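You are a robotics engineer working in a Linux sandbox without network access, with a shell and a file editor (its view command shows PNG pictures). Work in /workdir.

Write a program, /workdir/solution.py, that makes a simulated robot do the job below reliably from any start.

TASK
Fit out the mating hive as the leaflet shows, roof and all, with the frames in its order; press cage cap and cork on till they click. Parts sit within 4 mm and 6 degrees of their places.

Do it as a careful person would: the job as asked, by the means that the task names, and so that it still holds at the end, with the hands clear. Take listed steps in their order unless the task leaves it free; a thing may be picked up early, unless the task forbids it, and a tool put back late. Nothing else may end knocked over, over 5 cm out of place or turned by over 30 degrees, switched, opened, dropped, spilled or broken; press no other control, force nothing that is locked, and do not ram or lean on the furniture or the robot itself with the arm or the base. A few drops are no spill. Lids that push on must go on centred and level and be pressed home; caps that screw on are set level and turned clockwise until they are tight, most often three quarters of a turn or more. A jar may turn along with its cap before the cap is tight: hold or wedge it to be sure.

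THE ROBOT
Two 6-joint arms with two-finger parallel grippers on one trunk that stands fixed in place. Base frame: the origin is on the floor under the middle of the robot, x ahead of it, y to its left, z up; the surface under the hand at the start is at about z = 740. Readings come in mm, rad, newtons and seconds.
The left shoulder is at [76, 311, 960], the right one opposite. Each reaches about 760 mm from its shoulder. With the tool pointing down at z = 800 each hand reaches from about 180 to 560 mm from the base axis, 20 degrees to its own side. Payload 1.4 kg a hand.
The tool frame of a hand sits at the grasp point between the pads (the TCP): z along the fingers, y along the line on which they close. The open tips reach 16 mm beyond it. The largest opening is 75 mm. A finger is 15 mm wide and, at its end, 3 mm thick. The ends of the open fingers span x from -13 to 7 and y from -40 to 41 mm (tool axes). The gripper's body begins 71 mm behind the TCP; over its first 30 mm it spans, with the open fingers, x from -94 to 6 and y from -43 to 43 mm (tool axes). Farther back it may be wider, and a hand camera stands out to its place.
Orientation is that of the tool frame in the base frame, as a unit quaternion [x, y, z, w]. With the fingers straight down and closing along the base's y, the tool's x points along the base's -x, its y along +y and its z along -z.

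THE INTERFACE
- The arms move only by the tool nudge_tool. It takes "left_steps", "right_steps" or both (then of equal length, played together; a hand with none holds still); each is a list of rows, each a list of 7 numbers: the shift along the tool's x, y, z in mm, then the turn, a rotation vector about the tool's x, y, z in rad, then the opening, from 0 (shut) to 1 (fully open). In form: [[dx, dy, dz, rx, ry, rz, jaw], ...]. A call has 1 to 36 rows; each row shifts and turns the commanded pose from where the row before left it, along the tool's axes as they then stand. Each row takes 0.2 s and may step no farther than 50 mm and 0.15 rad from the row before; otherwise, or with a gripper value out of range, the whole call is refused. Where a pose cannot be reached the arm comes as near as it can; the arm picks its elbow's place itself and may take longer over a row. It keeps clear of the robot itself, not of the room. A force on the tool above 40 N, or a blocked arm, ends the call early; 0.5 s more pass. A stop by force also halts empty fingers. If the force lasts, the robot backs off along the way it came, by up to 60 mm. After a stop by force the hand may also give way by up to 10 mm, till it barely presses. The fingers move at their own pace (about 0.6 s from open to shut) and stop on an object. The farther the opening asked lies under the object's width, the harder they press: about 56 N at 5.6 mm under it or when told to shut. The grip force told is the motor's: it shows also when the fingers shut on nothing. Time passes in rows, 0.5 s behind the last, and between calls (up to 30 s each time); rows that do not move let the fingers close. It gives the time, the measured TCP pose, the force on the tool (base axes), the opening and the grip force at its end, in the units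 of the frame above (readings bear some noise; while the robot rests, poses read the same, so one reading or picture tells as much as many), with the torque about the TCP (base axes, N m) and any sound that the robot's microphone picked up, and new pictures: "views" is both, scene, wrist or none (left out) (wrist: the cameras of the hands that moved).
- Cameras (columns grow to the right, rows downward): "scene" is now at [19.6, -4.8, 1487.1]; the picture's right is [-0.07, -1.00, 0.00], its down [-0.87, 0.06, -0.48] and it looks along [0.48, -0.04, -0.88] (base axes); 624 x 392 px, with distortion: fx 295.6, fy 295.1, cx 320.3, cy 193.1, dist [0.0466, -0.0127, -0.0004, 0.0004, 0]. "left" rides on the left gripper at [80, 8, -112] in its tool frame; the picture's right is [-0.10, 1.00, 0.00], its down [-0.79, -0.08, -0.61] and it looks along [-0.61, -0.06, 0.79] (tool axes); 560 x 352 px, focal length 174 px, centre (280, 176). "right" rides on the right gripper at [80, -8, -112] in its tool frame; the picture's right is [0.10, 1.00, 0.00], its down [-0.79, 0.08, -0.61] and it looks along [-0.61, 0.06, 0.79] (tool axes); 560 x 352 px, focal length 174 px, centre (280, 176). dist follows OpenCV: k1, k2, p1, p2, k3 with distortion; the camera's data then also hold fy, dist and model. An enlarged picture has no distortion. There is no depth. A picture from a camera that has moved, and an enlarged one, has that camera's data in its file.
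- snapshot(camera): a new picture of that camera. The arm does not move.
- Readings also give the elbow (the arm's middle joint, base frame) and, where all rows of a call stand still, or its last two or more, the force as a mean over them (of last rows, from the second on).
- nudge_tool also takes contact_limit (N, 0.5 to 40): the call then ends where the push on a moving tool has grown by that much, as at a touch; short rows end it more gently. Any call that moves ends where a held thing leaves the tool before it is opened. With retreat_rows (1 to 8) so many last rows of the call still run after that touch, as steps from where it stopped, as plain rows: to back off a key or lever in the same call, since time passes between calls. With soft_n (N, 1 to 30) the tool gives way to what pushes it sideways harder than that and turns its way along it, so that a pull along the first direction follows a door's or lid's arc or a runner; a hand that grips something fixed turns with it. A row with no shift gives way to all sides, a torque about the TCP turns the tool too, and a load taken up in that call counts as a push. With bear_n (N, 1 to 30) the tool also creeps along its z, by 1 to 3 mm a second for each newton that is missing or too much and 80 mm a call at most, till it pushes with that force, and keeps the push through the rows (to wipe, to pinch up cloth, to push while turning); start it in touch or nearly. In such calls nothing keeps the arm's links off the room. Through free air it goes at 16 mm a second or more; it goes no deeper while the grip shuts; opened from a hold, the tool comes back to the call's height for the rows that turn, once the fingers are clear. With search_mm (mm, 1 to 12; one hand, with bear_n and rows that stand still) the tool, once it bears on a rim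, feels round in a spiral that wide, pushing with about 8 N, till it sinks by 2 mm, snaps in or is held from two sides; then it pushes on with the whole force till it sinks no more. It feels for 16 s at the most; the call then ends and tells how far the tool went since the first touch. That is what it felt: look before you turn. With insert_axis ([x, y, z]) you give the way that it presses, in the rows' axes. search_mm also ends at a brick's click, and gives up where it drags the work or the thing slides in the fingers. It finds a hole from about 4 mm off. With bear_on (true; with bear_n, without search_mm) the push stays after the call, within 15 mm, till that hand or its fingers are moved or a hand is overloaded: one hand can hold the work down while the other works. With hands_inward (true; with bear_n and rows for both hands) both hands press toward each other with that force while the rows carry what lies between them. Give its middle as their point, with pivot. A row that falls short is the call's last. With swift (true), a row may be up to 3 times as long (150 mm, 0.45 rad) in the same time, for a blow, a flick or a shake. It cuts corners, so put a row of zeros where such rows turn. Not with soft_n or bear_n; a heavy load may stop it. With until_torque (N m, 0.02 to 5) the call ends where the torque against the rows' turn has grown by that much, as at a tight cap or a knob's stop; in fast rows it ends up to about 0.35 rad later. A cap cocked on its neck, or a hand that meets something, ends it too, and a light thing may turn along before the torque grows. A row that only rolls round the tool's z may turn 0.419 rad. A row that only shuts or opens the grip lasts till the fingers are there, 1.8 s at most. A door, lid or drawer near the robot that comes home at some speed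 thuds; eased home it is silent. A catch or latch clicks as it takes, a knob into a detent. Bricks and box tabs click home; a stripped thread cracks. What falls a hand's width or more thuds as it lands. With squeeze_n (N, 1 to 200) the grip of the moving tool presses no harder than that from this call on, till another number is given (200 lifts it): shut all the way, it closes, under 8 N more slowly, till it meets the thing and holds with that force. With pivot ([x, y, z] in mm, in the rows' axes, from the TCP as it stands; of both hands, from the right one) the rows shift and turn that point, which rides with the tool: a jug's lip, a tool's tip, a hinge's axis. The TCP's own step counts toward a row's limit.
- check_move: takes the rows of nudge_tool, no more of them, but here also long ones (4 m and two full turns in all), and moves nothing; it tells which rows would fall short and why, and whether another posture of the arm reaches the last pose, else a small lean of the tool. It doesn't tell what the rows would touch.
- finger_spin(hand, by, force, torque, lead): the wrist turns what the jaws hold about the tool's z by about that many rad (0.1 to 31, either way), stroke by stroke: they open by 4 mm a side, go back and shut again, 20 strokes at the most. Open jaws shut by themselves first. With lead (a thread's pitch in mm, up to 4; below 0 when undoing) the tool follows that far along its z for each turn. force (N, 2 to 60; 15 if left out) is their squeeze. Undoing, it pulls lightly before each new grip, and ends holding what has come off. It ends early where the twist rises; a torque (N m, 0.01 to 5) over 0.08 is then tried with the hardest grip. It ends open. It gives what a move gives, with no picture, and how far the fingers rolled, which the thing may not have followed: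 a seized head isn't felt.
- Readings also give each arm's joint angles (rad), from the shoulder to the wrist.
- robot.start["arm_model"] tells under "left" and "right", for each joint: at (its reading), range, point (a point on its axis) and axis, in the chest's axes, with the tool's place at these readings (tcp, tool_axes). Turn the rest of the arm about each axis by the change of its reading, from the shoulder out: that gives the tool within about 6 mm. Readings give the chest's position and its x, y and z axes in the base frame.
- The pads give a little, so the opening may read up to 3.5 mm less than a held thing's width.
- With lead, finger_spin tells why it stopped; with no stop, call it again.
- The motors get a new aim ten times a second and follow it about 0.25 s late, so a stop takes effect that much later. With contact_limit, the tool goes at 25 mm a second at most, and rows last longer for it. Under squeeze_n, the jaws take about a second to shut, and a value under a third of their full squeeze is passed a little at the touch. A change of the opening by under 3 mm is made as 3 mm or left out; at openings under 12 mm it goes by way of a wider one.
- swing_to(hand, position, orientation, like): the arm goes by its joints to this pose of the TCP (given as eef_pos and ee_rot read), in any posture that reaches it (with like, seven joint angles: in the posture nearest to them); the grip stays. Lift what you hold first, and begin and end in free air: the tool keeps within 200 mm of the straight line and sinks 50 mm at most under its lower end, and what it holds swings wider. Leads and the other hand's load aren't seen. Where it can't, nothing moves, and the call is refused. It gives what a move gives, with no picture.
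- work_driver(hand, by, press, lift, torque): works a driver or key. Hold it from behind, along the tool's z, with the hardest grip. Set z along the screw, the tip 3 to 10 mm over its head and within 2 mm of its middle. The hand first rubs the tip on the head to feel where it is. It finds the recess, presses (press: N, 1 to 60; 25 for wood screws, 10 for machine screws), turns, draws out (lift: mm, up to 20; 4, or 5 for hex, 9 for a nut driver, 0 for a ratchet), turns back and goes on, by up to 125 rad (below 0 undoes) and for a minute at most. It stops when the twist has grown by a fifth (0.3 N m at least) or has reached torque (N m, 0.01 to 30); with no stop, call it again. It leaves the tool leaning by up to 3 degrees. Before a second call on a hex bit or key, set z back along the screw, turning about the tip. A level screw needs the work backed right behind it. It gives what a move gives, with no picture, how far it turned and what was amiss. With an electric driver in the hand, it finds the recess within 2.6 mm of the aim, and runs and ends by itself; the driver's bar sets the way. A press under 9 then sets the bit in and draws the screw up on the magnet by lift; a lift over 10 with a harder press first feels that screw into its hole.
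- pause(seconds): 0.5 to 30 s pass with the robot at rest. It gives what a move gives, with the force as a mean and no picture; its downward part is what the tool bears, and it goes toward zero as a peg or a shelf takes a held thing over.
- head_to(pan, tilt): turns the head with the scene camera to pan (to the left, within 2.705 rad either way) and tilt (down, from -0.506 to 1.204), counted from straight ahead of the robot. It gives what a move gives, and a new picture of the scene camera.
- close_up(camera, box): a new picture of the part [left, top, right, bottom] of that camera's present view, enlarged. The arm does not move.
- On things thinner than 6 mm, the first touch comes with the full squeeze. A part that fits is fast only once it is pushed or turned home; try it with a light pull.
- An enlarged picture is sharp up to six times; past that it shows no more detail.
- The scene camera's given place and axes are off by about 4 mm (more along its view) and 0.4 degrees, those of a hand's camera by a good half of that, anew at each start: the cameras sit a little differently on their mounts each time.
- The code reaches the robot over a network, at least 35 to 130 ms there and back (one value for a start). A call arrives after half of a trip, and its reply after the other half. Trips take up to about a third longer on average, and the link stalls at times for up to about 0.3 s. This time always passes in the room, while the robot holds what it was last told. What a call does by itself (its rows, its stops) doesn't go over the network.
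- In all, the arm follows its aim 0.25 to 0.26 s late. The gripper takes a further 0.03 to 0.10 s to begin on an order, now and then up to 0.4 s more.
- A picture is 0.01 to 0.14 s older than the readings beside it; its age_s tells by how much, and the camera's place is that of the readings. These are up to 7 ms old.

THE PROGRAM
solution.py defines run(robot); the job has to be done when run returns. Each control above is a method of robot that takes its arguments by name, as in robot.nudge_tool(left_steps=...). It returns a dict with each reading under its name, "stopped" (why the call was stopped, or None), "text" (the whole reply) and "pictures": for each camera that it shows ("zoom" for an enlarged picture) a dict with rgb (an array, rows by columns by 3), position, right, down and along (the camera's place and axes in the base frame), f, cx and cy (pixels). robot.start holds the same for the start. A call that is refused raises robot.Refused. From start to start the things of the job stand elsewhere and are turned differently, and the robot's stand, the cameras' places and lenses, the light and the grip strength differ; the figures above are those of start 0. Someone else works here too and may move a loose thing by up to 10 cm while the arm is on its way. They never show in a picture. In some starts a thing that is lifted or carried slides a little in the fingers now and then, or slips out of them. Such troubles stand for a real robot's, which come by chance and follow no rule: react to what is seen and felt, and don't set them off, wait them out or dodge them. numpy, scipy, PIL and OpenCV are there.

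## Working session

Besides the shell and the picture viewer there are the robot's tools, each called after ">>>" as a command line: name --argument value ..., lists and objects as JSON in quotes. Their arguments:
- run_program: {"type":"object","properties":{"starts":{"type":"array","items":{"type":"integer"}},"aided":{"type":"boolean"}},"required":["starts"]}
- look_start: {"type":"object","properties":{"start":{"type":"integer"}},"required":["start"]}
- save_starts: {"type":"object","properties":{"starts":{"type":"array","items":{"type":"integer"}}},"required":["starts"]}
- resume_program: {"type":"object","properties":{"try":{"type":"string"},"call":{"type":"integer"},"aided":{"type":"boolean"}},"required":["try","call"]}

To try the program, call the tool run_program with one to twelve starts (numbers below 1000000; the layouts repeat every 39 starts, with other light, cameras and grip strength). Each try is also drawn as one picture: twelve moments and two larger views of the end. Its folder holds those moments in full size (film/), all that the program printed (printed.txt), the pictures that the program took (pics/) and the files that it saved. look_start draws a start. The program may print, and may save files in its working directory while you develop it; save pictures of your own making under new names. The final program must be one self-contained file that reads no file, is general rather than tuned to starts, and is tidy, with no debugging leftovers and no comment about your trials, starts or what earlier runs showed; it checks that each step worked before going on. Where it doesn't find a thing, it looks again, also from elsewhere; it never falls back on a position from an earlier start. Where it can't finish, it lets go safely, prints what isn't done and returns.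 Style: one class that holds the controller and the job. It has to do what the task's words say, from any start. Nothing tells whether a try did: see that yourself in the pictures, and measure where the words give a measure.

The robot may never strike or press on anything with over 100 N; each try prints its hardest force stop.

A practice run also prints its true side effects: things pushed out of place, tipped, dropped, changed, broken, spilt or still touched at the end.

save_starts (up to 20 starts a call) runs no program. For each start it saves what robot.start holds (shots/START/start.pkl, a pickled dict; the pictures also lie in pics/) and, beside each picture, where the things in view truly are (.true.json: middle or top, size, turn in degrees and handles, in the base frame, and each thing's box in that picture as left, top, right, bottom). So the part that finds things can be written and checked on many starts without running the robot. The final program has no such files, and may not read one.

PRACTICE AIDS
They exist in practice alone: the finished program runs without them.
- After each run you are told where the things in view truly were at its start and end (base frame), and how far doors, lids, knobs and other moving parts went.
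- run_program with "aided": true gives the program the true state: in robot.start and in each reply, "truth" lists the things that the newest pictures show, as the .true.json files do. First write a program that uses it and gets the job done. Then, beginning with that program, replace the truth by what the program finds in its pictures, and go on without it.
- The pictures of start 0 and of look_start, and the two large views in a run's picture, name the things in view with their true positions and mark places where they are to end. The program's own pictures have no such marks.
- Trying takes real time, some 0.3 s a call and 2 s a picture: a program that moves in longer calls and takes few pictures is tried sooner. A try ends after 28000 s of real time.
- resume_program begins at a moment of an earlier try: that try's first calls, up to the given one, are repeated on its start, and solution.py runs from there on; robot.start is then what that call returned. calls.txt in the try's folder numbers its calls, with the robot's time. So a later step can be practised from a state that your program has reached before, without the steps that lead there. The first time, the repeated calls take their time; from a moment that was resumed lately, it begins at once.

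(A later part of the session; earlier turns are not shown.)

```bash
cd /workdir; cat src/62_slide.py src/68_control.py
```

```text
# ---------------------------------------------------------------- sliding things over the table

RUBS = {"box": 6.0, "roof": 2.5}  # the force (N) that it takes
BEARING = 6.0  # the force (N) with which the fingers bear on a thing to draw it along
PUSHER = np.concatenate([np.linspace(tip, root, 12) for tip, root in (  # balls that stand for the shut fingers
    ((3, 0, 13, 3), (-1, 0, -21, 9)), ((-3, 0, 13, 3), (-20, 0, -21, 12)), ((-9, 0, 7, 4), (-39, 0, -21, 9)))])
STRIDE, STRIDES_A_STAGE, STAGES = 2.5, 8, 6
FINGER_ERRORS = pose([(0, 0, 0), (2, 2, -3), (-2, -2, 1)])
SHOVABLE = ("guard", "landing board", "roof", "crown board")


def wrench_at(points, forces):
    return np.concatenate(np.broadcast_arrays(forces, np.cross(points, forces)), -1)


def drag_loads(kind, poses, points):
    """The wrench (base axes) that a hand must give at each of some points to slide a thing through poses."""
    feet = carry(poses, SHAPES[kind].hull)
    rubs = RUBS[kind] * unit(np.gradient(feet, axis=0)) * [1, 1, 0]
    twisting = np.cross(feet - points[:, None], rubs).mean(1) * Z
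    return wrench_at(points, rubs.mean(1)) + np.c_[0 * twisting, twisting]


def choose_stroke(kind, route, obstacles):
    """The hold that takes a thing farthest along a route; None if there is none."""
    grasps = grasps_of(kind)
    for count in np.unique(np.ceil(len(route) * np.array([0.1, 0.2, 0.3, 0.4, 0.5, 0.65, 0.8, 1])).astype(int).clip(2))[::-1]:
        way = route[:count]
        hold = best_hold(grasps, way, obstacles, rough_costs(grasps, [way[::-1]])[0])
        if hold:
            return hold
    return None


def touch(form, at, tools):
    """Where the shut fingers come nearest to a thing: the gap, the point, and the direction in which they would press."""
    each, balls = np.arange(len(tools)), carry(tools, PUSHER[:, :3])
    local = np.float32((balls - at[..., None, :3, 3]) @ at[..., :3, :3])[:, :, None]
    toward = (local.clip(*np.float32([form.middles - form.halves, form.middles + form.halves])) - local).reshape(len(tools), -1, 3)
    apart = np.sqrt(np.einsum("nkj,nkj->nk", toward, toward)) - np.repeat(PUSHER[:, 3], len(form.pieces))
    nearest = np.nan_to_num(apart).argmin(1)
    toward = (at[..., :3, :3] @ toward[each, nearest, :, None])[..., 0]
    return apart[each, nearest], balls[each, nearest // len(form.pieces)] + toward, unit(toward)


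def shoved(thing, tools, directions):
    """The poses of a thing at each stage of level strokes against its side; NaN once the fingers ride over or under it."""
    form, at, poses = thing.shape, np.tile(thing.at, (len(tools), 1, 1)), []
    gyration = 0.55 * np.linalg.norm(form.half[:2] if thing.at[2, 2] > 0.9 else form.half)
    for stride in range(1, STAGES * STRIDES_A_STAGE + 1):
        gap, point, normal = touch(form, at, pose(stride * STRIDE * directions) @ tools)
        middle = carry(at, form.middle)
        lever = np.cross(Z, point - middle) / gyration
        sticking = directions - lever * ((lever * directions).sum(1) / (1 + (lever ** 2).sum(1)))[:, None]
        facing, wanted = (np.arctan2(v[:, 1], v[:, 0]) for v in (normal, sticking))
        angle = facing + wrap(wanted - facing).clip(-0.4, 0.4)
        force = np.c_[np.cos(angle), np.sin(angle), 0 * angle]
        twist = 0.7 * (lever * force).sum(1)
        amount = (-gap).clip(0) / ((force + lever * twist[:, None]) * normal).sum(1).clip(0.2)
        amount[(gap < 0) & ((normal[:, 2] < -0.55) | (normal[:, 2] > 0.25))] = np.nan
        at = pose(middle + amount[:, None] * force, np.outer(np.nan_to_num(amount * twist / gyration), Z)) @ pose(-middle) @ at
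        poses.append(at)
    return np.array(poses[STRIDES_A_STAGE - 1::STRIDES_A_STAGE])


def lowered(thing, tools):
    """Tool poses moved down till the shut fingers meet a thing."""
    for _ in range(8):
        tools = pose(np.outer(touch(thing.shape, thing.at, tools)[0].clip(max=20), -Z)) @ tools
    return tools


def drawn(thing, tools, directions):
    """The poses of a thing at each stage of strokes that bear on it; NaN where the fingers would slip or tip it."""
    gap, point, normal = touch(thing.shape, thing.at, lowered(thing, pose(5 * Z) @ tools))
    corners = corners_of(thing)
    feet = corners[corners[:, 2] < TABLE + 4, None, :2] + list(product((-6, 6), repeat=2))
    footing = ConvexHull(feet.reshape(-1, 2)).equations
    force = 0.6 * directions - Z
    holds = (gap < 1) & ((unit(force) * normal).sum(1) > 0.85) & (normal[:, 2] < -0.6)
    for foot in (point, point + (point[:, 2:] - TABLE) * force):
        holds &= (foot[:, :2] @ footing[:, :2].T + footing[:, 2]).max(1) < 0
    lengths = STRIDE * STRIDES_A_STAGE * np.arange(1, STAGES + 1)
    return pose(np.multiply.outer(lengths, np.where(holds[:, None], directions, np.nan))) @ thing.at


def strokes_on(thing, hand, bearing, obstacles, dice):
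    """Random level strokes of the shut fingers on a thing or against it, with the poses that it may take on each."""
    corners, count = corners_of(thing), 30000
    tips = dice.uniform(corners.min(0) + [-20, -20, 4], corners.max(0) + [20, 20, 8], (count, 3))
    azimuths = np.arctan2(*(tips - shoulder(hand)).T[1::-1]) + dice.uniform(-0.7, 0.7, count)
    tools = (pose(tips) @ spin(Z, azimuths) @ spin(Y, np.pi - dice.uniform(0, 70 * DEG, count))
             @ spin(Z, dice.uniform(-1.8, 1.8, count)) @ pose(-14.5 * Z))
    tools = tools[(solve(hand, tools)[1] > 0.05) & (np.abs(gaps(carry_balls(tools, PUSHER), [thing]).min(1) - 9) < 3)][:3000]
    if bearing and len(tools):
        tools = lowered(thing, tools)
    balls = carry_balls(pose(6 * Z * bearing) @ tools[:, None] @ BACKING, hand_balls(hand, 0))
    clear = np.minimum(gaps(balls, [*obstacles, thing], 6.0).min((1, 2)) - 1, over_table(balls[:, 0]) - 6 * bearing)
    tools = np.repeat(tools[clear > 2][:300], 4, axis=0)
    if not len(tools):
        return []
    directions = carry(spin(Z, dice.uniform(0, 2 * np.pi, len(tools))), X)
    outcomes = np.array([(drawn if bearing else shoved)(thing, tools @ error, directions) for error in FINGER_ERRORS])
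    return [Record(hand=hand, bearing=bearing, tool=tools[k], shift=STRIDE * STRIDES_A_STAGE * (stage + 1) * directions[k],
                   poses=outcomes[:, :stage + 1, k])
            for stage, k in zip(*np.nonzero(np.abs(outcomes - thing.at).max((-1, -2)).min(0) > 0.05))]


def choose_shove(thing, useful, obstacles, dice):
    """A stroke of the shut fingers that brings a thing nearer to where it can be taken; None if no stroke helps.

    useful tells for each hand which grasps count.
    """
    grasps, some = grasps_of(thing.kind), [np.flatnonzero(row)[::row.sum() // 110 + 1] for row in useful]

    def graspable(poses, heeded=()):
        best = -np.inf
        for hand, numbers in zip(HANDS, some):
            tools = poses[..., None, :, :] @ grasps.tools[numbers]
            margin = 100 * solve(hand, tools)[1].clip(max=0.25)
            if heeded:
                balls = carry_balls(tools, hand_balls(hand, grasps.widths[numbers] + 9))
                margin = np.minimum(margin, np.minimum(gaps(balls, heeded).min(-1), off_robot(balls) - 10) / 2 + 15)
            best = np.maximum(best, margin.max(-1, initial=-np.inf))
        return best

    def price(stroke):
        return np.linalg.norm(stroke.shift) / 20 + 3 * (not stroke.bearing)

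    kinds = [True] + [False] * (thing.kind in SHOVABLE) if corners_of(thing)[:, 2].min() < TABLE + 3 else []
    strokes = [stroke for hand, bearing in product(HANDS, kinds) for stroke in strokes_on(thing, hand, bearing, obstacles, dice)]
    if not strokes:
        return None
    hopes = graspable(np.array([stroke.poses[:, -1] for stroke in strokes])).mean(1) - list(map(price, strokes))
    room = gaps(carry_balls(thing.at, filling(thing.kind)), obstacles).min().clip(max=5) - 1
    best, least, trials = None, graspable(thing.at, obstacles) + 0.5, 0
    for number in np.argsort(-hopes):
        stroke = strokes[number]
        if hopes[number] < least or trials > 500:
            break
        stroke.way = pose(np.outer(np.linspace(0, 1, 6), stroke.shift)) @ stroke.tool
        q, reach = solve(stroke.hand, stroke.way)
        if reach.min() < 0.04 or gaps(carry_balls(stroke.poses, filling(thing.kind)), obstacles).min() < room:
            continue
        balls = np.concatenate([*carry_balls(np.r_[stroke.way, stroke.way[-1] @ BACKING], hand_balls(stroke.hand, 0)),
                                *arm_balls(stroke.hand, q)[:, 4:]])
        if min(gaps(balls, obstacles, 8.0).min(), off_robot(balls) - 10) > 6:
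            merit, trials = graspable(stroke.poses[:, -1], obstacles).mean() - price(stroke), trials + 1
            best, least = (stroke, merit) if merit > least else (best, least)
    return best


def lanes_of(thing, found):
    """Bodies that stand for the room which some moves of a thing, or a stroke on it, take up."""
    if isinstance(found, list):
        return [body("hand", way[k] @ move.tool) for move in found for way in (move.leave, move.join) for k in (0, -1)]
    return [body(thing.kind, at) for at in found.poses[0]] + [body("hand", at) for at in found.way[::-2]]


# ---------------------------------------------------------------- where the box should stand

CLEARING = {"roof": 40, "crown board": 25, "guard": 12, "landing board": 8, "cage": 7, "feeder": 6, "float": 5, "cap": 4, "cork": 4}


def turned_about(thing):
    """Ways of a thing as it lies, were it turned all round at a handy place."""
    level = pose(middle_of(thing) * [-1, -1, 0]) @ thing.at
    return pose((400, 300, 0), np.outer(np.arange(12) * 30 * DEG, Z))[:, None] @ np.array([level, level])


def needs_of(things):
    """For each part still to be fitted: its way in the box's axes, the grasps that suit it, and what it costs to get them."""
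    needs, fitted = [], {"box": body("box", pose())}
    for part in STEPS:
        thing, way, grasps = things.get(part.name), fitted[part.base].at @ part.way, grasps_of(part.kind)
        if thing and not thing.base:
            farther = np.linalg.norm([middle_of(thing) - shoulder(hand) for hand in HANDS], axis=1)
            handover = np.where(farther > farther.min(), np.inf if np.linalg.norm(thing.shape.half) > 120 else 14, 0)
            pickable = np.isfinite(rough_costs(grasps, turned_about(body(part.kind, rests_of(part.kind)[0])))).any((0, 1))
            costs = np.minimum(rough_costs(grasps, [pose(upward(0, 30)) @ thing.at])[0],
                               np.where(pickable, handover[:, None] + 8 + grasps.costs, np.inf))
            costs = np.repeat(costs.reshape(2, -1, grasps.alike).min(2), grasps.alike, axis=1)
            some = np.flatnonzero(np.isfinite(costs).any(0))
            margins = gaps(carry_balls(way[0] @ grasps.tools[some], hand_balls("left", grasps.widths[some] + 9)),
                           fitted.values()).min(1)
            costs[:, some] += crowding(margins)
            some = np.random.default_rng(0).permutation(some[margins > 1])[:200]
            needs.append(Record(way=way, priors=costs[:, some], fitted=list(fitted.values()), grasps=Record(
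                tools=grasps.tools[some], widths=grasps.widths[some], costs=grasps.costs[some])))
        fitted[part.name] = body(part.kind, fitted[part.base].at @ part.seat)
    return needs


def floor_gaps(kind, poses, thing):
    """How far a thing stands from the floor that another one would cover in some poses."""
    middle, half = SHAPES[kind].middle[:2], SHAPES[kind].half[:2]
    balls = carry_balls(thing.at, filling(thing.kind))
    balls = balls[balls[:, 2] < TABLE + 150]
    outside = np.abs(carry(inverse(poses), balls[:, :3])[..., :2] - middle) - half
    return (np.linalg.norm(outside.clip(0), axis=-1) + outside.max(-1).clip(max=0) - balls[:, 3]).min(-1, initial=np.inf)


def smoothed(route):
    """A route with its corners rounded off."""
    fine = np.concatenate([route[:1]] + [between(a, b, np.array([0.5, 1])) for a, b in zip(route, route[1:])])
    return np.array([fine[0], *[between(a, b, 0.5) for a, b in zip(fine, fine[2:])], fine[-1]])


def choose_stand(things, ground, kept_clear=()):
    """A route for the box to where its parts can be fitted best, and the things in its way."""
    box = things["box"]
    others = [thing for thing in things.values() if thing is not box and not thing.base]
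    sweepers = [box] + [thing for thing in things.values() if thing.kind == "landing board" and thing.base]
    offsets = np.stack(np.meshgrid(np.arange(-9, 5), np.arange(-6, 7), np.arange(30), indexing="ij"), -1)
    numbers = np.arange(offsets[..., 0].size).reshape(offsets.shape[:3])
    offsets, start = offsets.reshape(-1, 3), numbers[9, 6, 0]
    poses = pose(box.at[:3, 3] + offsets * [20, 20, 0], np.outer(heading(box.at) + 12 * DEG * offsets[:, 2], Z))
    apart = np.min([[floor_gaps(own.kind, poses @ inverse(box.at) @ own.at, thing) for thing in others] for own in sweepers], axis=0)
    blocked = apart < np.minimum(apart[:, [start]] - 1, 7)
    prices = np.array([CLEARING.get(thing.kind, 1000) for thing in others])
    feet = carry(poses, box.shape.hull)
    too_near = (off_table(feet, ground) > -10) | (feet[..., 0].min(1) < 225)
    links = []
    for shift in product((-1, 0, 1), repeat=3):
        ends = np.roll(numbers, shift, (0, 1, 2)).ravel()
        lengths = 0.01 + 0.3 * np.linalg.norm(shift) + prices @ (blocked[:, ends] & ~blocked) + 1000 * too_near[ends]
        links.append(np.c_[lengths, numbers.ravel(), ends][np.abs(offsets[ends] - offsets)[:, :2].max(1) < 2])
    lengths, *pairs = np.concatenate(links).T
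    totals, before = dijkstra(csr_matrix((lengths, np.array(pairs, int))), indices=start, return_predecessors=True)
    totals += 4 * (totals > 0) + 500 * np.any([floor_gaps("box", poses, lane) < 5 for lane in kept_clear], axis=0)
    if not all(things[part.name].base for part in STEPS[:2]):
        totals += prices.clip(max=60) @ np.array([floor_gaps("apron", poses, thing) < 0 for thing in others])
    nodes, needs = np.flatnonzero((totals < totals.min() + 100) & (offsets.sum(1) % 2 == 0)), needs_of(things)
    hopeless = 15 if kept_clear else 150

    def rough(need, nodes):
        return (rough_costs(need.grasps, poses[nodes, None] @ need.way) + need.priors).min((1, 2), initial=np.inf).clip(max=hopeless)

    for need in needs:
        totals[nodes] += rough(need, nodes)
        nodes = nodes[totals[nodes] < totals[nodes].min() + 40]
    lasting, best, least = [thing for thing in others if CLEARING.get(thing.kind, 1000) > 20], start, np.inf
    for node in sorted(nodes, key=totals.__getitem__)[:80]:
        for need in needs:
            if totals[node] < least and need.way[0, 2, 3] < 60 and need.way[0, 1, 3] < -60:
                hive = [body(thing.kind, poses[node] @ thing.at) for thing in need.fitted]
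                hold = best_hold(need.grasps, poses[node] @ need.way, lasting + hive, need.priors)
                totals[node] += min(hold.cost if hold else np.inf, hopeless) - rough(need, [node])[0]
        if totals[node] < least:
            best, least = node, totals[node]
    route = [best]
    while route[0] != start:
        route.insert(0, before[route[0]])
    return Record(route=poses[route], blockers=[thing for thing, hit in zip(others, blocked[:, route].any(1)) if hit])


# ---------------------------------------------------------------- steering a soft arm
# An arm's error has 18 parts: each joint's fixed offset and passing drift, then its camera's shift and turn.

SLACK = np.array([0.25, 1.1, 0.9, 1.1, 0.8, 0.85]) * DEG  # how far friction holds each joint behind its aim
JUMP = np.array([0.1, 0.17, 0.2, 0.27, 0.13, 0.12]) * DEG  # how unevenly each joint slips
MOST_LEAD = 5 * DEG  # how far an aim may run ahead of a joint that is held back
STIFFNESS = np.array([80e3, 80e3, 80e3, 10e3, 10e3, 10e3])  # N mm a rad
DRIFT = 0.4 * DEG
ERROR_SPREADS = np.r_[np.array([1.0, 1.8, 2.0, 2.2, 2.0, 2.2]) * DEG, np.full(6, DRIFT), 2, 2, 2, np.full(3, 0.3 * DEG)]
JOINT_CHOICES = np.array(list(product((0, 1), repeat=6)), float)


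def joints_of(reply, hand):
    q, side = reply[hand + "_joint angles"], SIDE[hand]
    return np.array([-side * q[0], q[1], q[3], q[4], side * (q[5] - np.pi / 2), -side * q[6]])


def new_arm(hand, start):
    q = joints_of(start, hand)
    usual = solve(hand, pose((400, 150 * SIDE[hand], 820), (0, np.pi, 0)))[0]
    tip = np.c_[point_rates(hand, usual, forward(hand, usual)[:3, 3])[:3], np.zeros((3, 12))]
    return Record(hand=hand, q=q, aim=q, slack=SLACK, jump=JUMP, sag=np.zeros(6), jaw=FULL_OPENING, opening=FULL_OPENING,
                  mount=inverse(forward(hand, q)) @ camera_pose(start["pictures"][hand]), error=np.zeros(18),
                  doubt=np.linalg.inv(np.diag(ERROR_SPREADS ** -2.0) + tip.T @ tip / 7 ** 2), table=TABLE_TONE,
                  lens=view_of(start["pictures"][hand], pose()), parked=False, calibrated=False,
                  held=None, width=0.0, grip=None, first_grip=None, origin=None, way_out=[])


def offsets_of(arm):
    return arm.error[:6] + arm.error[6:12]


def tool_of(arm):
    return forward(arm.hand, arm.q + offsets_of(arm))


def eye_of(arm):
    return tool_of(arm) @ arm.mount @ pose(arm.error[12:15], arm.error[15:])


def note_posture(arm, q):
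    """Takes new joint readings; the drift of a joint that has moved is no longer known."""
    kept = np.r_[np.ones(6), np.exp(-np.abs(q - arm.q) / 0.15), np.ones(6)]
    arm.q, arm.error = q, arm.error * kept
    arm.doubt = arm.doubt * np.outer(kept, kept) + np.diag((1 - kept ** 2) * DRIFT ** 2 + (0.015 * ERROR_SPREADS) ** 2)


def eye_play(arm):
    """The twists by which a hand's camera may be off, and the arm's error that goes with each."""
    joints = joint_twists(arm.hand, arm.q + offsets_of(arm))
    rates = np.c_[joints, joints, freedoms(eye_of(arm), np.ones(6))]
    twists = np.linalg.cholesky(rates @ arm.doubt @ rates.T)
    return twists, np.linalg.solve(twists, rates @ arm.doubt).T


def point_rates(hand, q, point):
    """How each joint shifts a point that rides on the tool, and how it turns the tool."""
    twists = joint_twists(hand, q)
    return np.r_[twists[:3] + np.cross(twists[3:].T, point).T, twists[3:]]


def within_limits(aims, margin=0.012):
    return np.clip(aims, np.maximum(JOINT_LOW + margin, [-9, -9, ELBOW_CRANK + 0.1, -9, -9, -9]), JOINT_HIGH - margin)


def postures_for(arm, tools):
    """Postures that bring the TCP to the places of some poses, turned as near to them as the joints allow."""
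    reached = tools
    for _ in range(5):
        reached = np.concatenate([reached[..., :3], tools[..., 3:]], -1)
        postures = within_limits(solve(arm.hand, reached)[0] - offsets_of(arm), 0.035) + offsets_of(arm)
        reached = forward(arm.hand, postures)
    misses = inverse(tools) @ reached
    if np.linalg.norm(misses[:, :3, 3], axis=1).max() > 8 or np.linalg.norm(turn_of(misses), axis=1).max() > 14 * DEG:
        raise RuntimeError(f"the {arm.hand} arm doesn't reach")
    return postures


def rows_through(poses, jaw):
    """Rows for nudge_tool that lead through poses."""
    rows = []
    for start, end in zip(poses, poses[1:]):
        count = int(max(np.linalg.norm(end[:3, 3] - start[:3, 3]) / 48, np.linalg.norm(turn_of(inverse(start) @ end)) / 0.145))
        marks = between(start, end, np.linspace(0, 1, count + 2))
        steps = inverse(marks[:-1]) @ marks[1:]
        rows += np.c_[steps[:, :3, 3], turn_of(steps), np.full(count + 1, jaw / FULL_OPENING)].tolist()
    return rows


def paced(hand, path, speed):
    """A posture for each row along a path, at a speed in mm a row, easing in and out."""
    lengths = np.r_[0, np.cumsum(span(hand, path[:-1], path[1:]) + 1e-6)]
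    tools = forward(hand, path)
    travel = max(np.linalg.norm(np.diff(tools[:, :3, 3], axis=0), axis=1).sum(), 0.6 * lengths[-1])
    count = int(travel / speed) + 2
    strides = np.minimum(np.arange(count) + 0.8, np.arange(count)[::-1] + 0.5).clip(max=2.5)
    marks = np.cumsum(strides) / strides.sum() * lengths[-1]
    return np.array([np.interp(marks, lengths, angles) for angles in path.T]).T


def aims_for(arm, path):
    """Aims that run ahead of a path by as much as friction holds the joints back; and how each joint ends."""
    reached, senses = arm.q, [np.zeros(6)]
    for q in path:
        moved = np.abs(q - reached) > 0.0014
        senses.append(np.where(moved, np.sign(q - reached), senses[-1]))
        reached = np.where(moved, q, reached)
    senses = np.array(senses[1:] + senses[-1:])
    leads = np.where(senses == 0, 0.6 * (arm.aim - arm.q - arm.sag), senses * arm.slack)
    leads[0] *= 0.75
    return np.r_[[arm.q], path] + arm.sag + leads, senses[-1]


def give(hand, q, wrench):
    """How far the aim must lie beyond a posture for the tool to exert a wrench."""
    return wrench @ joint_twists(hand, q) / STIFFNESS


def no_loads(tools):
    return np.zeros((len(tools), 6))


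def clicked(heard):
    return "snap" in heard or "click" in heard


def correction(arm, goal, point, weights):
    """The weighted miss of a point on the tool, and the turns and the aim that mend it with the joints that suit best."""
    at = tool_of(arm)
    miss = weights @ np.r_[carry(goal, point) - carry(at, point), turn_of(goal @ inverse(at))]
    rates = weights @ point_rates(arm.hand, arm.q + offsets_of(arm), carry(at, point))
    chosen = rates * JOINT_CHOICES[:, None]
    turns = np.linalg.solve(np.swapaxes(chosen, 1, 2) @ chosen + 60 * np.eye(6), (miss @ chosen)[..., None])[..., 0]
    senses, lead = np.sign(turns), (arm.aim - arm.q - arm.sag).clip(-MOST_LEAD, MOST_LEAD)
    leads = np.where(senses == 0, 0.6 * lead, np.where(lead * senses > 0.6 * arm.slack, lead, 0.7 * senses * arm.slack))
    aims = arm.q + turns + arm.sag + leads
    possible = turns + (within_limits(aims) - aims) * JOINT_CHOICES
    left = ((miss - possible @ rates.T) ** 2).sum(1) + 0.5 * JOINT_CHOICES @ ((rates * arm.jump) ** 2).sum(0)
    best = 1 + left[1:].argmin()
    return Record(miss=np.linalg.norm(miss), turns=turns[best], aim=aims[best])


def miss_weights(axis, along, radius):
    """Weights for a miss: less along an axis than across it, and a turn counts by how far it moves a radius."""
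    weights = np.diag([1.0, 1, 1, radius, radius, radius])
    weights[:3, :3] -= (1 - along) * np.outer(axis, axis)
    return weights
```

```bash
cd /workdir; cat src/70_robot.py src/72_look.py
```

```text
# ---------------------------------------------------------------- the controller and the job

PARKING = {hand: pose((130, 560 * side, 1000), (0, np.pi, 0)) for hand, side in SIDE.items()}
OVERVIEW = np.array([(300, 640, TABLE), (300, -660, TABLE), (190, 0, TABLE), (800, 0, TABLE + 90)])
TABLE_SPOTS = np.array(list(product(np.arange(230, 830, 25), np.arange(-575.0, 576, 25))))
LARGE = ("box", "roof", "crown board", "leaflet", "foundation frame", "honey frame", "brood frame", "second brood frame",
         "rack", "feeder", "parts block")
SMALL = ("cap", "cork", "landing board", "float", "cage", "guard")
FAIR_STEREO = 0.3
PARTS = ("box", *(part.name for part in STEPS))
KINDS = {name: name for name in LARGE + SMALL} | {part.name: part.kind for part in STEPS}


class HiveFitter:
    """Keeps track of the arms and of the things on the table, and fits out the hive.

    A move that goes wrong raises RuntimeError; the job then frees its hands, looks again and plans anew.
    """

    def __init__(self, robot):
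        self.robot = robot
        self.arms = {hand: new_arm(hand, robot.start) for hand in HANDS}
        self.head = None
        self.things = {}
        self.lost = {}
        self.ground = None
        self.at_hand = None
        self.fetched = []
        self.clicked = set()
        self.heard = ""
        self.dice = np.random.default_rng(0)
        grasps_of.cache_clear()

    def obstacles(self, *but):
        """The known things but for some, and what has been fitted on those."""
        names = {rider.name for thing in but if thing for rider in self.riders(thing)}
        return [thing for thing in self.things.values() if thing.name not in names]

    def riders(self, base):
        """A thing and all that has been fitted on it."""
        return [base] + [rider for thing in self.things.values() if thing.base == base.name for rider in self.riders(thing)]

    def shift(self, thing, at):
        change = at @ inverse(thing.at)
        for rider in self.riders(thing):
            rider.at = change @ rider.at

    def follow(self, arm, grip):
        if arm.held:
            self.shift(arm.held, tool_of(arm) @ grip)

    def forget(self, thing):
        """Drops what was known of a thing; the arms keep off the place where it was last till it is found."""
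        for rider in self.riders(thing):
            self.lost[rider.name] = body("heap", pose((*middle_of(rider)[:2], TABLE)))
            self.clicked.discard(rider.name)
            del self.things[rider.name]

    # ------------------------------------------------------------ moving

    def order(self, control, **arguments):
        """Calls one of the robot's controls and takes in the readings."""
        try:
            reply = getattr(self.robot, control)(**arguments)
        except self.robot.Refused as refusal:
            raise RuntimeError(f"{control} was refused: {refusal}") from refusal
        for hand, arm in self.arms.items():
            if hand + "_opening" in reply:
                note_posture(arm, joints_of(reply, hand))
                arm.opening = reply[hand + "_opening"]
                self.follow(arm, arm.grip)
        self.heard += "".join(line for line in reply.get("text", "").splitlines() if line.startswith("heard"))
        return reply

    def swing(self, arm, aim):
        at = forward(arm.hand, aim)
        self.order("swing_to", hand=arm.hand, position=at[:3, 3].tolist(),
                   orientation=Rotation.from_matrix(at[:3, :3]).as_quat().tolist())
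        arm.aim = aim

    def relax(self, arm):
        """Sets an arm's aim to where it is, so that it presses on nothing."""
        self.swing(arm, within_limits(arm.q + arm.sag))

    def nudge(self, arm, aims, **options):
        aims = within_limits(aims)
        rows = rows_through(forward(arm.hand, np.r_[[arm.aim], aims]), arm.jaw)
        arm.aim, arm.parked = aims[-1], False
        for first in range(0, len(rows), 36):
            reply = self.order("nudge_tool", **{arm.hand + "_steps": rows[first:first + 36]}, **options)
            if reply["stopped"] or "out of reach" in reply["text"]:
                arm.aim = arm.q
                self.relax(arm)
                raise RuntimeError(f"the {arm.hand} arm was {reply['stopped'] or 'short of its aim'}")

    def drive(self, arm, path, speed, loads=None):
        """Leads an arm along postures. loads gives the wrenches for tool poses in touch; in free air it learns its lag."""
        start = arm.q
        path = paced(arm.hand, np.r_[[start], path - offsets_of(arm)], speed)
        aims, senses = aims_for(arm, path)
        if loads:
            path = np.r_[[start], path] + offsets_of(arm)
            aims += [give(arm.hand, q, wrench) for q, wrench in zip(path, loads(forward(arm.hand, path)))]
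        self.nudge(arm, aims)
        if not loads:
            lag = (arm.aim - arm.q - arm.sag - senses * arm.slack) * (senses * (arm.q - start) > 0.03)
            arm.slack = (arm.slack + 0.1 * senses * lag).clip(0.5 * SLACK, 2 * SLACK)
            arm.sag = arm.sag + (0.5 if arm.held else 0.1) * lag

    def glide(self, arm, poses, speed=12, loads=None):
        """Leads the tool in straight lines through poses."""
        corners = [tool_of(arm), *poses]
        line = np.concatenate([between(a, b, np.linspace(0, 1, 7)[1:]) for a, b in zip(corners, corners[1:])])
        self.drive(arm, postures_for(arm, line), speed, loads)

    def settle(self, arm, goal, point, weights, within, tries=5):
        """Corrects the arm till a point on the tool is where the goal would put it."""
        for _ in range(tries):
            start, mend = arm.q, correction(arm, goal, point, weights)
            if mend.miss < within:
                return
            self.nudge(arm, [(arm.aim + mend.aim) / 2, mend.aim])
            moved = (arm.q - start) * np.sign(mend.turns)
            arm.jump = np.where(moved > 0.001, np.maximum(JUMP, (arm.jump + moved - np.abs(mend.turns)) / 2), arm.jump)

    def clearance(self, arm, postures):
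        """How far an arm and its load would stay, in each of some postures, from all that they must keep off."""
        own, tools = hand_balls(arm.hand, max(arm.opening, arm.jaw)), forward(arm.hand, postures)
        as_read = off_robot(carry_balls(forward(arm.hand, postures - offsets_of(arm)), own))
        if arm.held:
            own = np.r_[own, carry_balls(arm.grip, filling(arm.held.kind))]
        balls = np.concatenate([carry_balls(tools, own), arm_balls(arm.hand, postures)[..., 3:, :]], -2)
        margins = [gaps(balls, [*self.obstacles(arm.held), *self.lost.values()]).min(-1), over_table(balls),
                   off_robot(balls), as_read, (780 - np.abs(balls[..., 1]) - balls[..., 3]).min(-1)]
        if arm.held:
            margins.append(-10 - off_table(carry(tools @ arm.grip, [arm.held.shape.middle]), self.ground))
        return np.min(margins, axis=0)

    def travel(self, arm, goal, opening=None):
        """Takes the tool through free air to a pose, the other arm out of its way."""
        if goal is not PARKING[arm.hand]:
            self.park(self.arms[OTHER[arm.hand]])
        arm.jaw = arm.jaw if opening is None else min(opening, FULL_OPENING)
        end, clearance = postures_for(arm, goal[None])[0], partial(self.clearance, arm)
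        for _ in range(3):
            path = find_path(arm.hand, arm.q + offsets_of(arm), end, clearance, self.dice)
            if path is not None:
                return self.drive(arm, np.concatenate([np.linspace(a, b, 6)[1:] for a, b in zip(path, path[1:])]),
                                  26 if arm.held else 34)
            if not self.edge_away(arm):
                break
        raise RuntimeError(f"the {arm.hand} arm finds no way")

    def edge_away(self, arm):
        """Moves an arm a little, to where it has more room; tells whether there is such a place."""
        start = arm.q + offsets_of(arm)
        nearby = within_limits(arm.q + 0.05 * self.dice.normal(size=(500, 6)), 0.05) + offsets_of(arm)
        margins = self.clearance(arm, np.linspace(start, nearby, 4))
        best = margins.sum(0).argmax()
        if margins[-1, best] < margins[0, best] + 2:
            return False
        self.drive(arm, nearby[[best]], 6, no_loads)
        return True

    def park(self, arm):
        if not arm.parked:
            self.travel(arm, PARKING[arm.hand])
            arm.parked = True

    def set_jaws(self, arm, opening):
        arm.jaw = min(opening, FULL_OPENING)
        self.nudge(arm, [arm.aim] * 2)

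    # ------------------------------------------------------------ looking

    def blind_balls(self):
        return np.concatenate([np.r_[carry_balls(tool_of(arm), hand_balls(hand, arm.opening)) + [0, 0, 0, 2],
                                     arm_balls(hand, arm.q + offsets_of(arm)) + [0, 0, 0, 12]]
                               for hand, arm in self.arms.items()])

    def hand_view(self, arm, focus=None):
        """A picture from a hand, enlarged around some points if they are given."""
        arm.lens.at = eye_of(arm)
        if focus is None:
            picture = self.order("snapshot", camera=arm.hand)["pictures"][arm.hand]
        else:
            picture = self.order("close_up", camera=arm.hand, box=box_around(arm.lens, focus, 1.5, 3.2))["pictures"]["zoom"]
        view = view_of(picture, eye_of(arm), self.blind_balls())
        view.table = arm.table = balance(view, arm.table)
        view.play, view.errors = eye_play(arm)
        return view

    def head_view(self, focus):
        """A picture from the head, enlarged around some points."""
        picture = self.order("close_up", camera="scene", box=box_around(self.head, focus, 2, 6))["pictures"]["zoom"]
        view = view_of(picture, self.head.at, self.blind_balls())
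        view.table = balance(view, self.head.table)
        view.play = freedoms(view.at, [3, 3, 2, 0.15 * DEG, 0.15 * DEG, 0.15 * DEG])
        return view

    def stereo(self, arm, tool):
        """How well (0 to 1) the head would tell the place of a hand's load along the sight of that hand's camera."""
        points = carry(tool @ arm.grip, arm.held.shape.edges[:, :2].mean(1))
        blind = np.r_[carry_balls(tool, hand_balls(arm.hand, arm.opening)),
                      arm_balls(arm.hand, solve(arm.hand, tool)[0]) + [0, 0, 0, 12]]
        share = visible(Record(**{**vars(self.head), "blind": blind}), self.obstacles(arm.held), points).mean()
        return share * np.linalg.norm(np.cross(unit(points.mean(0) - self.head.at[:3, 3]), tool[:3, :3] @ CAMERA_SIGHT))

    def show(self, arm, near, base):
        """Holds a load where the head sees it well, not far from a tool pose, and looks at it together with a base."""
        middle, marks = carry(near @ arm.grip, arm.held.shape.middle), carry(base.at, base.shape.edges[:, :2].mean(1))
        tools = (pose(middle + self.dice.uniform((-70, -70, 0), (70, 70, 90), (1500, 3)))
                 @ spin(Z, self.dice.uniform(-1.8, 1.8, 1500)) @ pose(turn=0.3 * self.dice.normal(size=(1500, 3)))
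                 @ pose(-middle) @ near)
        postures, room = solve(arm.hand, tools)

        def merit(k):
            shown = in_sight(Record(**{**vars(arm.lens), "at": tools[k] @ arm.mount}), marks).mean()
            detour = span(arm.hand, postures[k], solve(arm.hand, near)[0])
            return self.stereo(arm, tools[k]).clip(max=0.6) + 0.5 * min(shown, 0.8) - detour / 2500

        some = np.flatnonzero(room > 0.15)[:400]
        some = some[self.clearance(arm, postures[some]) > 22][:150] if len(some) else some
        if len(some):
            self.travel(arm, tools[max(some, key=merit)])
            self.sight(arm, base, with_head=True)

    def showing(self, views):
        """The things of which the views should show something, the sharpest first."""
        things, finest = [thing for thing in self.obstacles() if thing.kind != "leaflet"], {}
        marks = [carry(thing.at, thing.shape.edges[:, :2].mean(1)) for thing in things]
        points, owners = np.concatenate(marks), np.repeat(np.arange(len(things)), list(map(len, marks)))
        for view in views:
            grain = np.linalg.norm(points - view.at[:3, 3], axis=1) / view.f
            for k in np.flatnonzero(visible(view, things, points) & (grain < 2.5)):
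                finest[owners[k]] = min(finest.get(owners[k], np.inf), grain[k])
        return [things[number] for number in sorted(finest, key=finest.get)]

    def match(self, views, wanted, carrier, unsure, loose, width, depth):
        """Fits the views' cameras and the wanted things to each other; the first view is the carrier's.

        An unsure thing may have slid, and if loose it may also be tilted or raised. The carrier's load may have slid
        in the fingers, along its camera's sight by depth. width widens all that. What the views don't bear out stays as it was known.
        """
        held = carrier and carrier.held
        load = self.riders(held) if held else []
        play = [([view, *load * (view is views[0])], view.play) for view in views]
        for thing in wanted:
            radius, slides = np.linalg.norm(thing.shape.half), not thing.base or thing.kind == "crown board"
            if thing is held:
                along_sight = tool_of(carrier) @ frame_of((0, 0, 0), Y, CAMERA_SIGHT)
                twists = width * freedoms(along_sight, [2.5, 1.2, depth, 1.5 * DEG, 4 * DEG, 1.5 * DEG])
            elif thing is unsure and loose:
                twists = in_the_air(thing, 2.5 * width, width * min(2.5 / radius, 0.06))[1]
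            else:
                spread = (1 + 1.5 * slides) * width if thing is unsure else 0.4 + 0.4 * slides + slides * bool(thing.base)
                twists = on_table(thing, spread, spread / radius)[1]
            play.append((self.riders(thing), twists))
        before = [thing.at for thing in wanted]
        result = fit(views, self.obstacles(), wanted, play)
        for thing, at in zip(wanted, before):
            if support(result, thing) < 0.2 and not thing.base:
                self.shift(thing, at)
        return result

    def interpret(self, views, carrier=None, unsure=None, loose=False, guesses=(), depth=2.5):
        """Matches views in several ways, each from what was known, and keeps the best fit.

        guesses are other poses from which the unsure thing may have slid; they are given the benefit of the doubt.
        """
        chief = [thing for thing in (carrier and carrier.held, unsure) if thing]
        wanted = chief + [thing for thing in self.showing(views) if all(thing is not other for other in chief)][:8]
        members = [*views, *self.obstacles()]
        known, best = [member.at for member in members], None
        for guess, width in (*[(guess, 1) for guess in guesses], (None, 1), (None, 3)):
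            if width > 1 and best.merit > WELL_BORNE + 0.03:
                break
            for member, at in zip(members, known):
                member.at = at
            if guess is not None:
                self.shift(unsure, guess)
            if carrier:
                self.follow(carrier, carrier.first_grip)
            result = self.match(views, wanted, carrier, unsure, loose and guess is None, width, depth)
            result.merit = np.mean([support(result, thing) for thing in chief] or [support(result)]) + 0.04 * (guess is not None)
            if not best or result.merit > best.merit + 0.03:
                best, best.views, best.poses = result, views, [member.at for member in members]
        for member, at in zip(members, best.poses):
            member.at = at
        return best

    def look(self, arm, focus=None, with_head=False, **doubts):
        """Takes a picture from a hand and learns from it where the hand, its load and the things around are; gives the fit."""
        views = [self.hand_view(arm, focus)]
        if with_head:
            shown = [corners_of(thing) for thing in (arm.held, doubts.get("unsure")) if thing]
            views.append(self.head_view(np.concatenate(shown)))
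        gauged = arm.held and with_head and self.stereo(arm, tool_of(arm)) > FAIR_STEREO
        result = self.interpret(views, arm, depth=0.5 if arm.held and is_small(arm.held) and not gauged else 2.5, **doubts)
        if support(result) > 0.2:
            errors, arm.calibrated = views[0].errors, True
            arm.error = arm.error + errors @ result.amounts[:6]
            arm.doubt = arm.doubt - 0.9 * errors @ (np.eye(6) - result.covariance[:6, :6]) @ errors.T
        if arm.held:
            if support(result, arm.held) > 0.25:
                arm.grip = inverse(tool_of(arm)) @ arm.held.at
            if mismatch(arm.held.kind, arm.grip, arm.first_grip) > 8 or gauged and support(result, arm.held) > 0.33:
                arm.first_grip = arm.grip
            self.follow(arm, arm.grip)
        return result

    def sight(self, arm, thing, **options):
        """Looks at a thing that the hand is about to work on; it may have been moved meanwhile."""
        before = thing.at
        result = self.look(arm, unsure=thing, loose=not thing.base and not lies_firmly(thing), **options)
        if support(result, thing) < WELL_BORNE and not thing.base:
            views = [result.views[0], self.head_view(around(thing.at, 170))]
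            if max(self.refind(thing, views, 125), support(result, thing) - 0.05) < 0.22 and thing.kind != "box":
                self.forget(thing)
                raise RuntimeError(f"the {thing.name} is gone")
        if mismatch(thing.kind, thing.at, before) > 22:
            raise RuntimeError(f"the {thing.name} isn't where it was")

    def refind(self, thing, views, reach):
        """Searches views for a thing that has slid from its known place; gives how well its pose is then borne out."""
        others, centre = self.obstacles(thing), pose(middle_of(thing) * [1, 1, 0])
        rest = spin(Z, -heading(thing.at)) @ inverse(centre) @ thing.at
        known = credit(proof(views, self.obstacles(), thing))
        found = search(views, others, thing.kind, [rest], centre[:2, 3], (reach, reach))
        if found and credit(found.proof) > max(known + 0.08, 0.35):
            self.shift(thing, nearest(thing.kind, found.at, thing.at))
            return credit(found.proof)
        return known

    def face(self, points, needs, arms):
        """Brings the best of some hands to where its camera shows the neediest points; gives that arm."""
        best = max((choose_viewpoint(arm, points, needs, self.obstacles(), self.dice) for arm in arms), key=lambda v: v.merit)
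        self.travel(best.arm, best.tool)
        return best.arm
```

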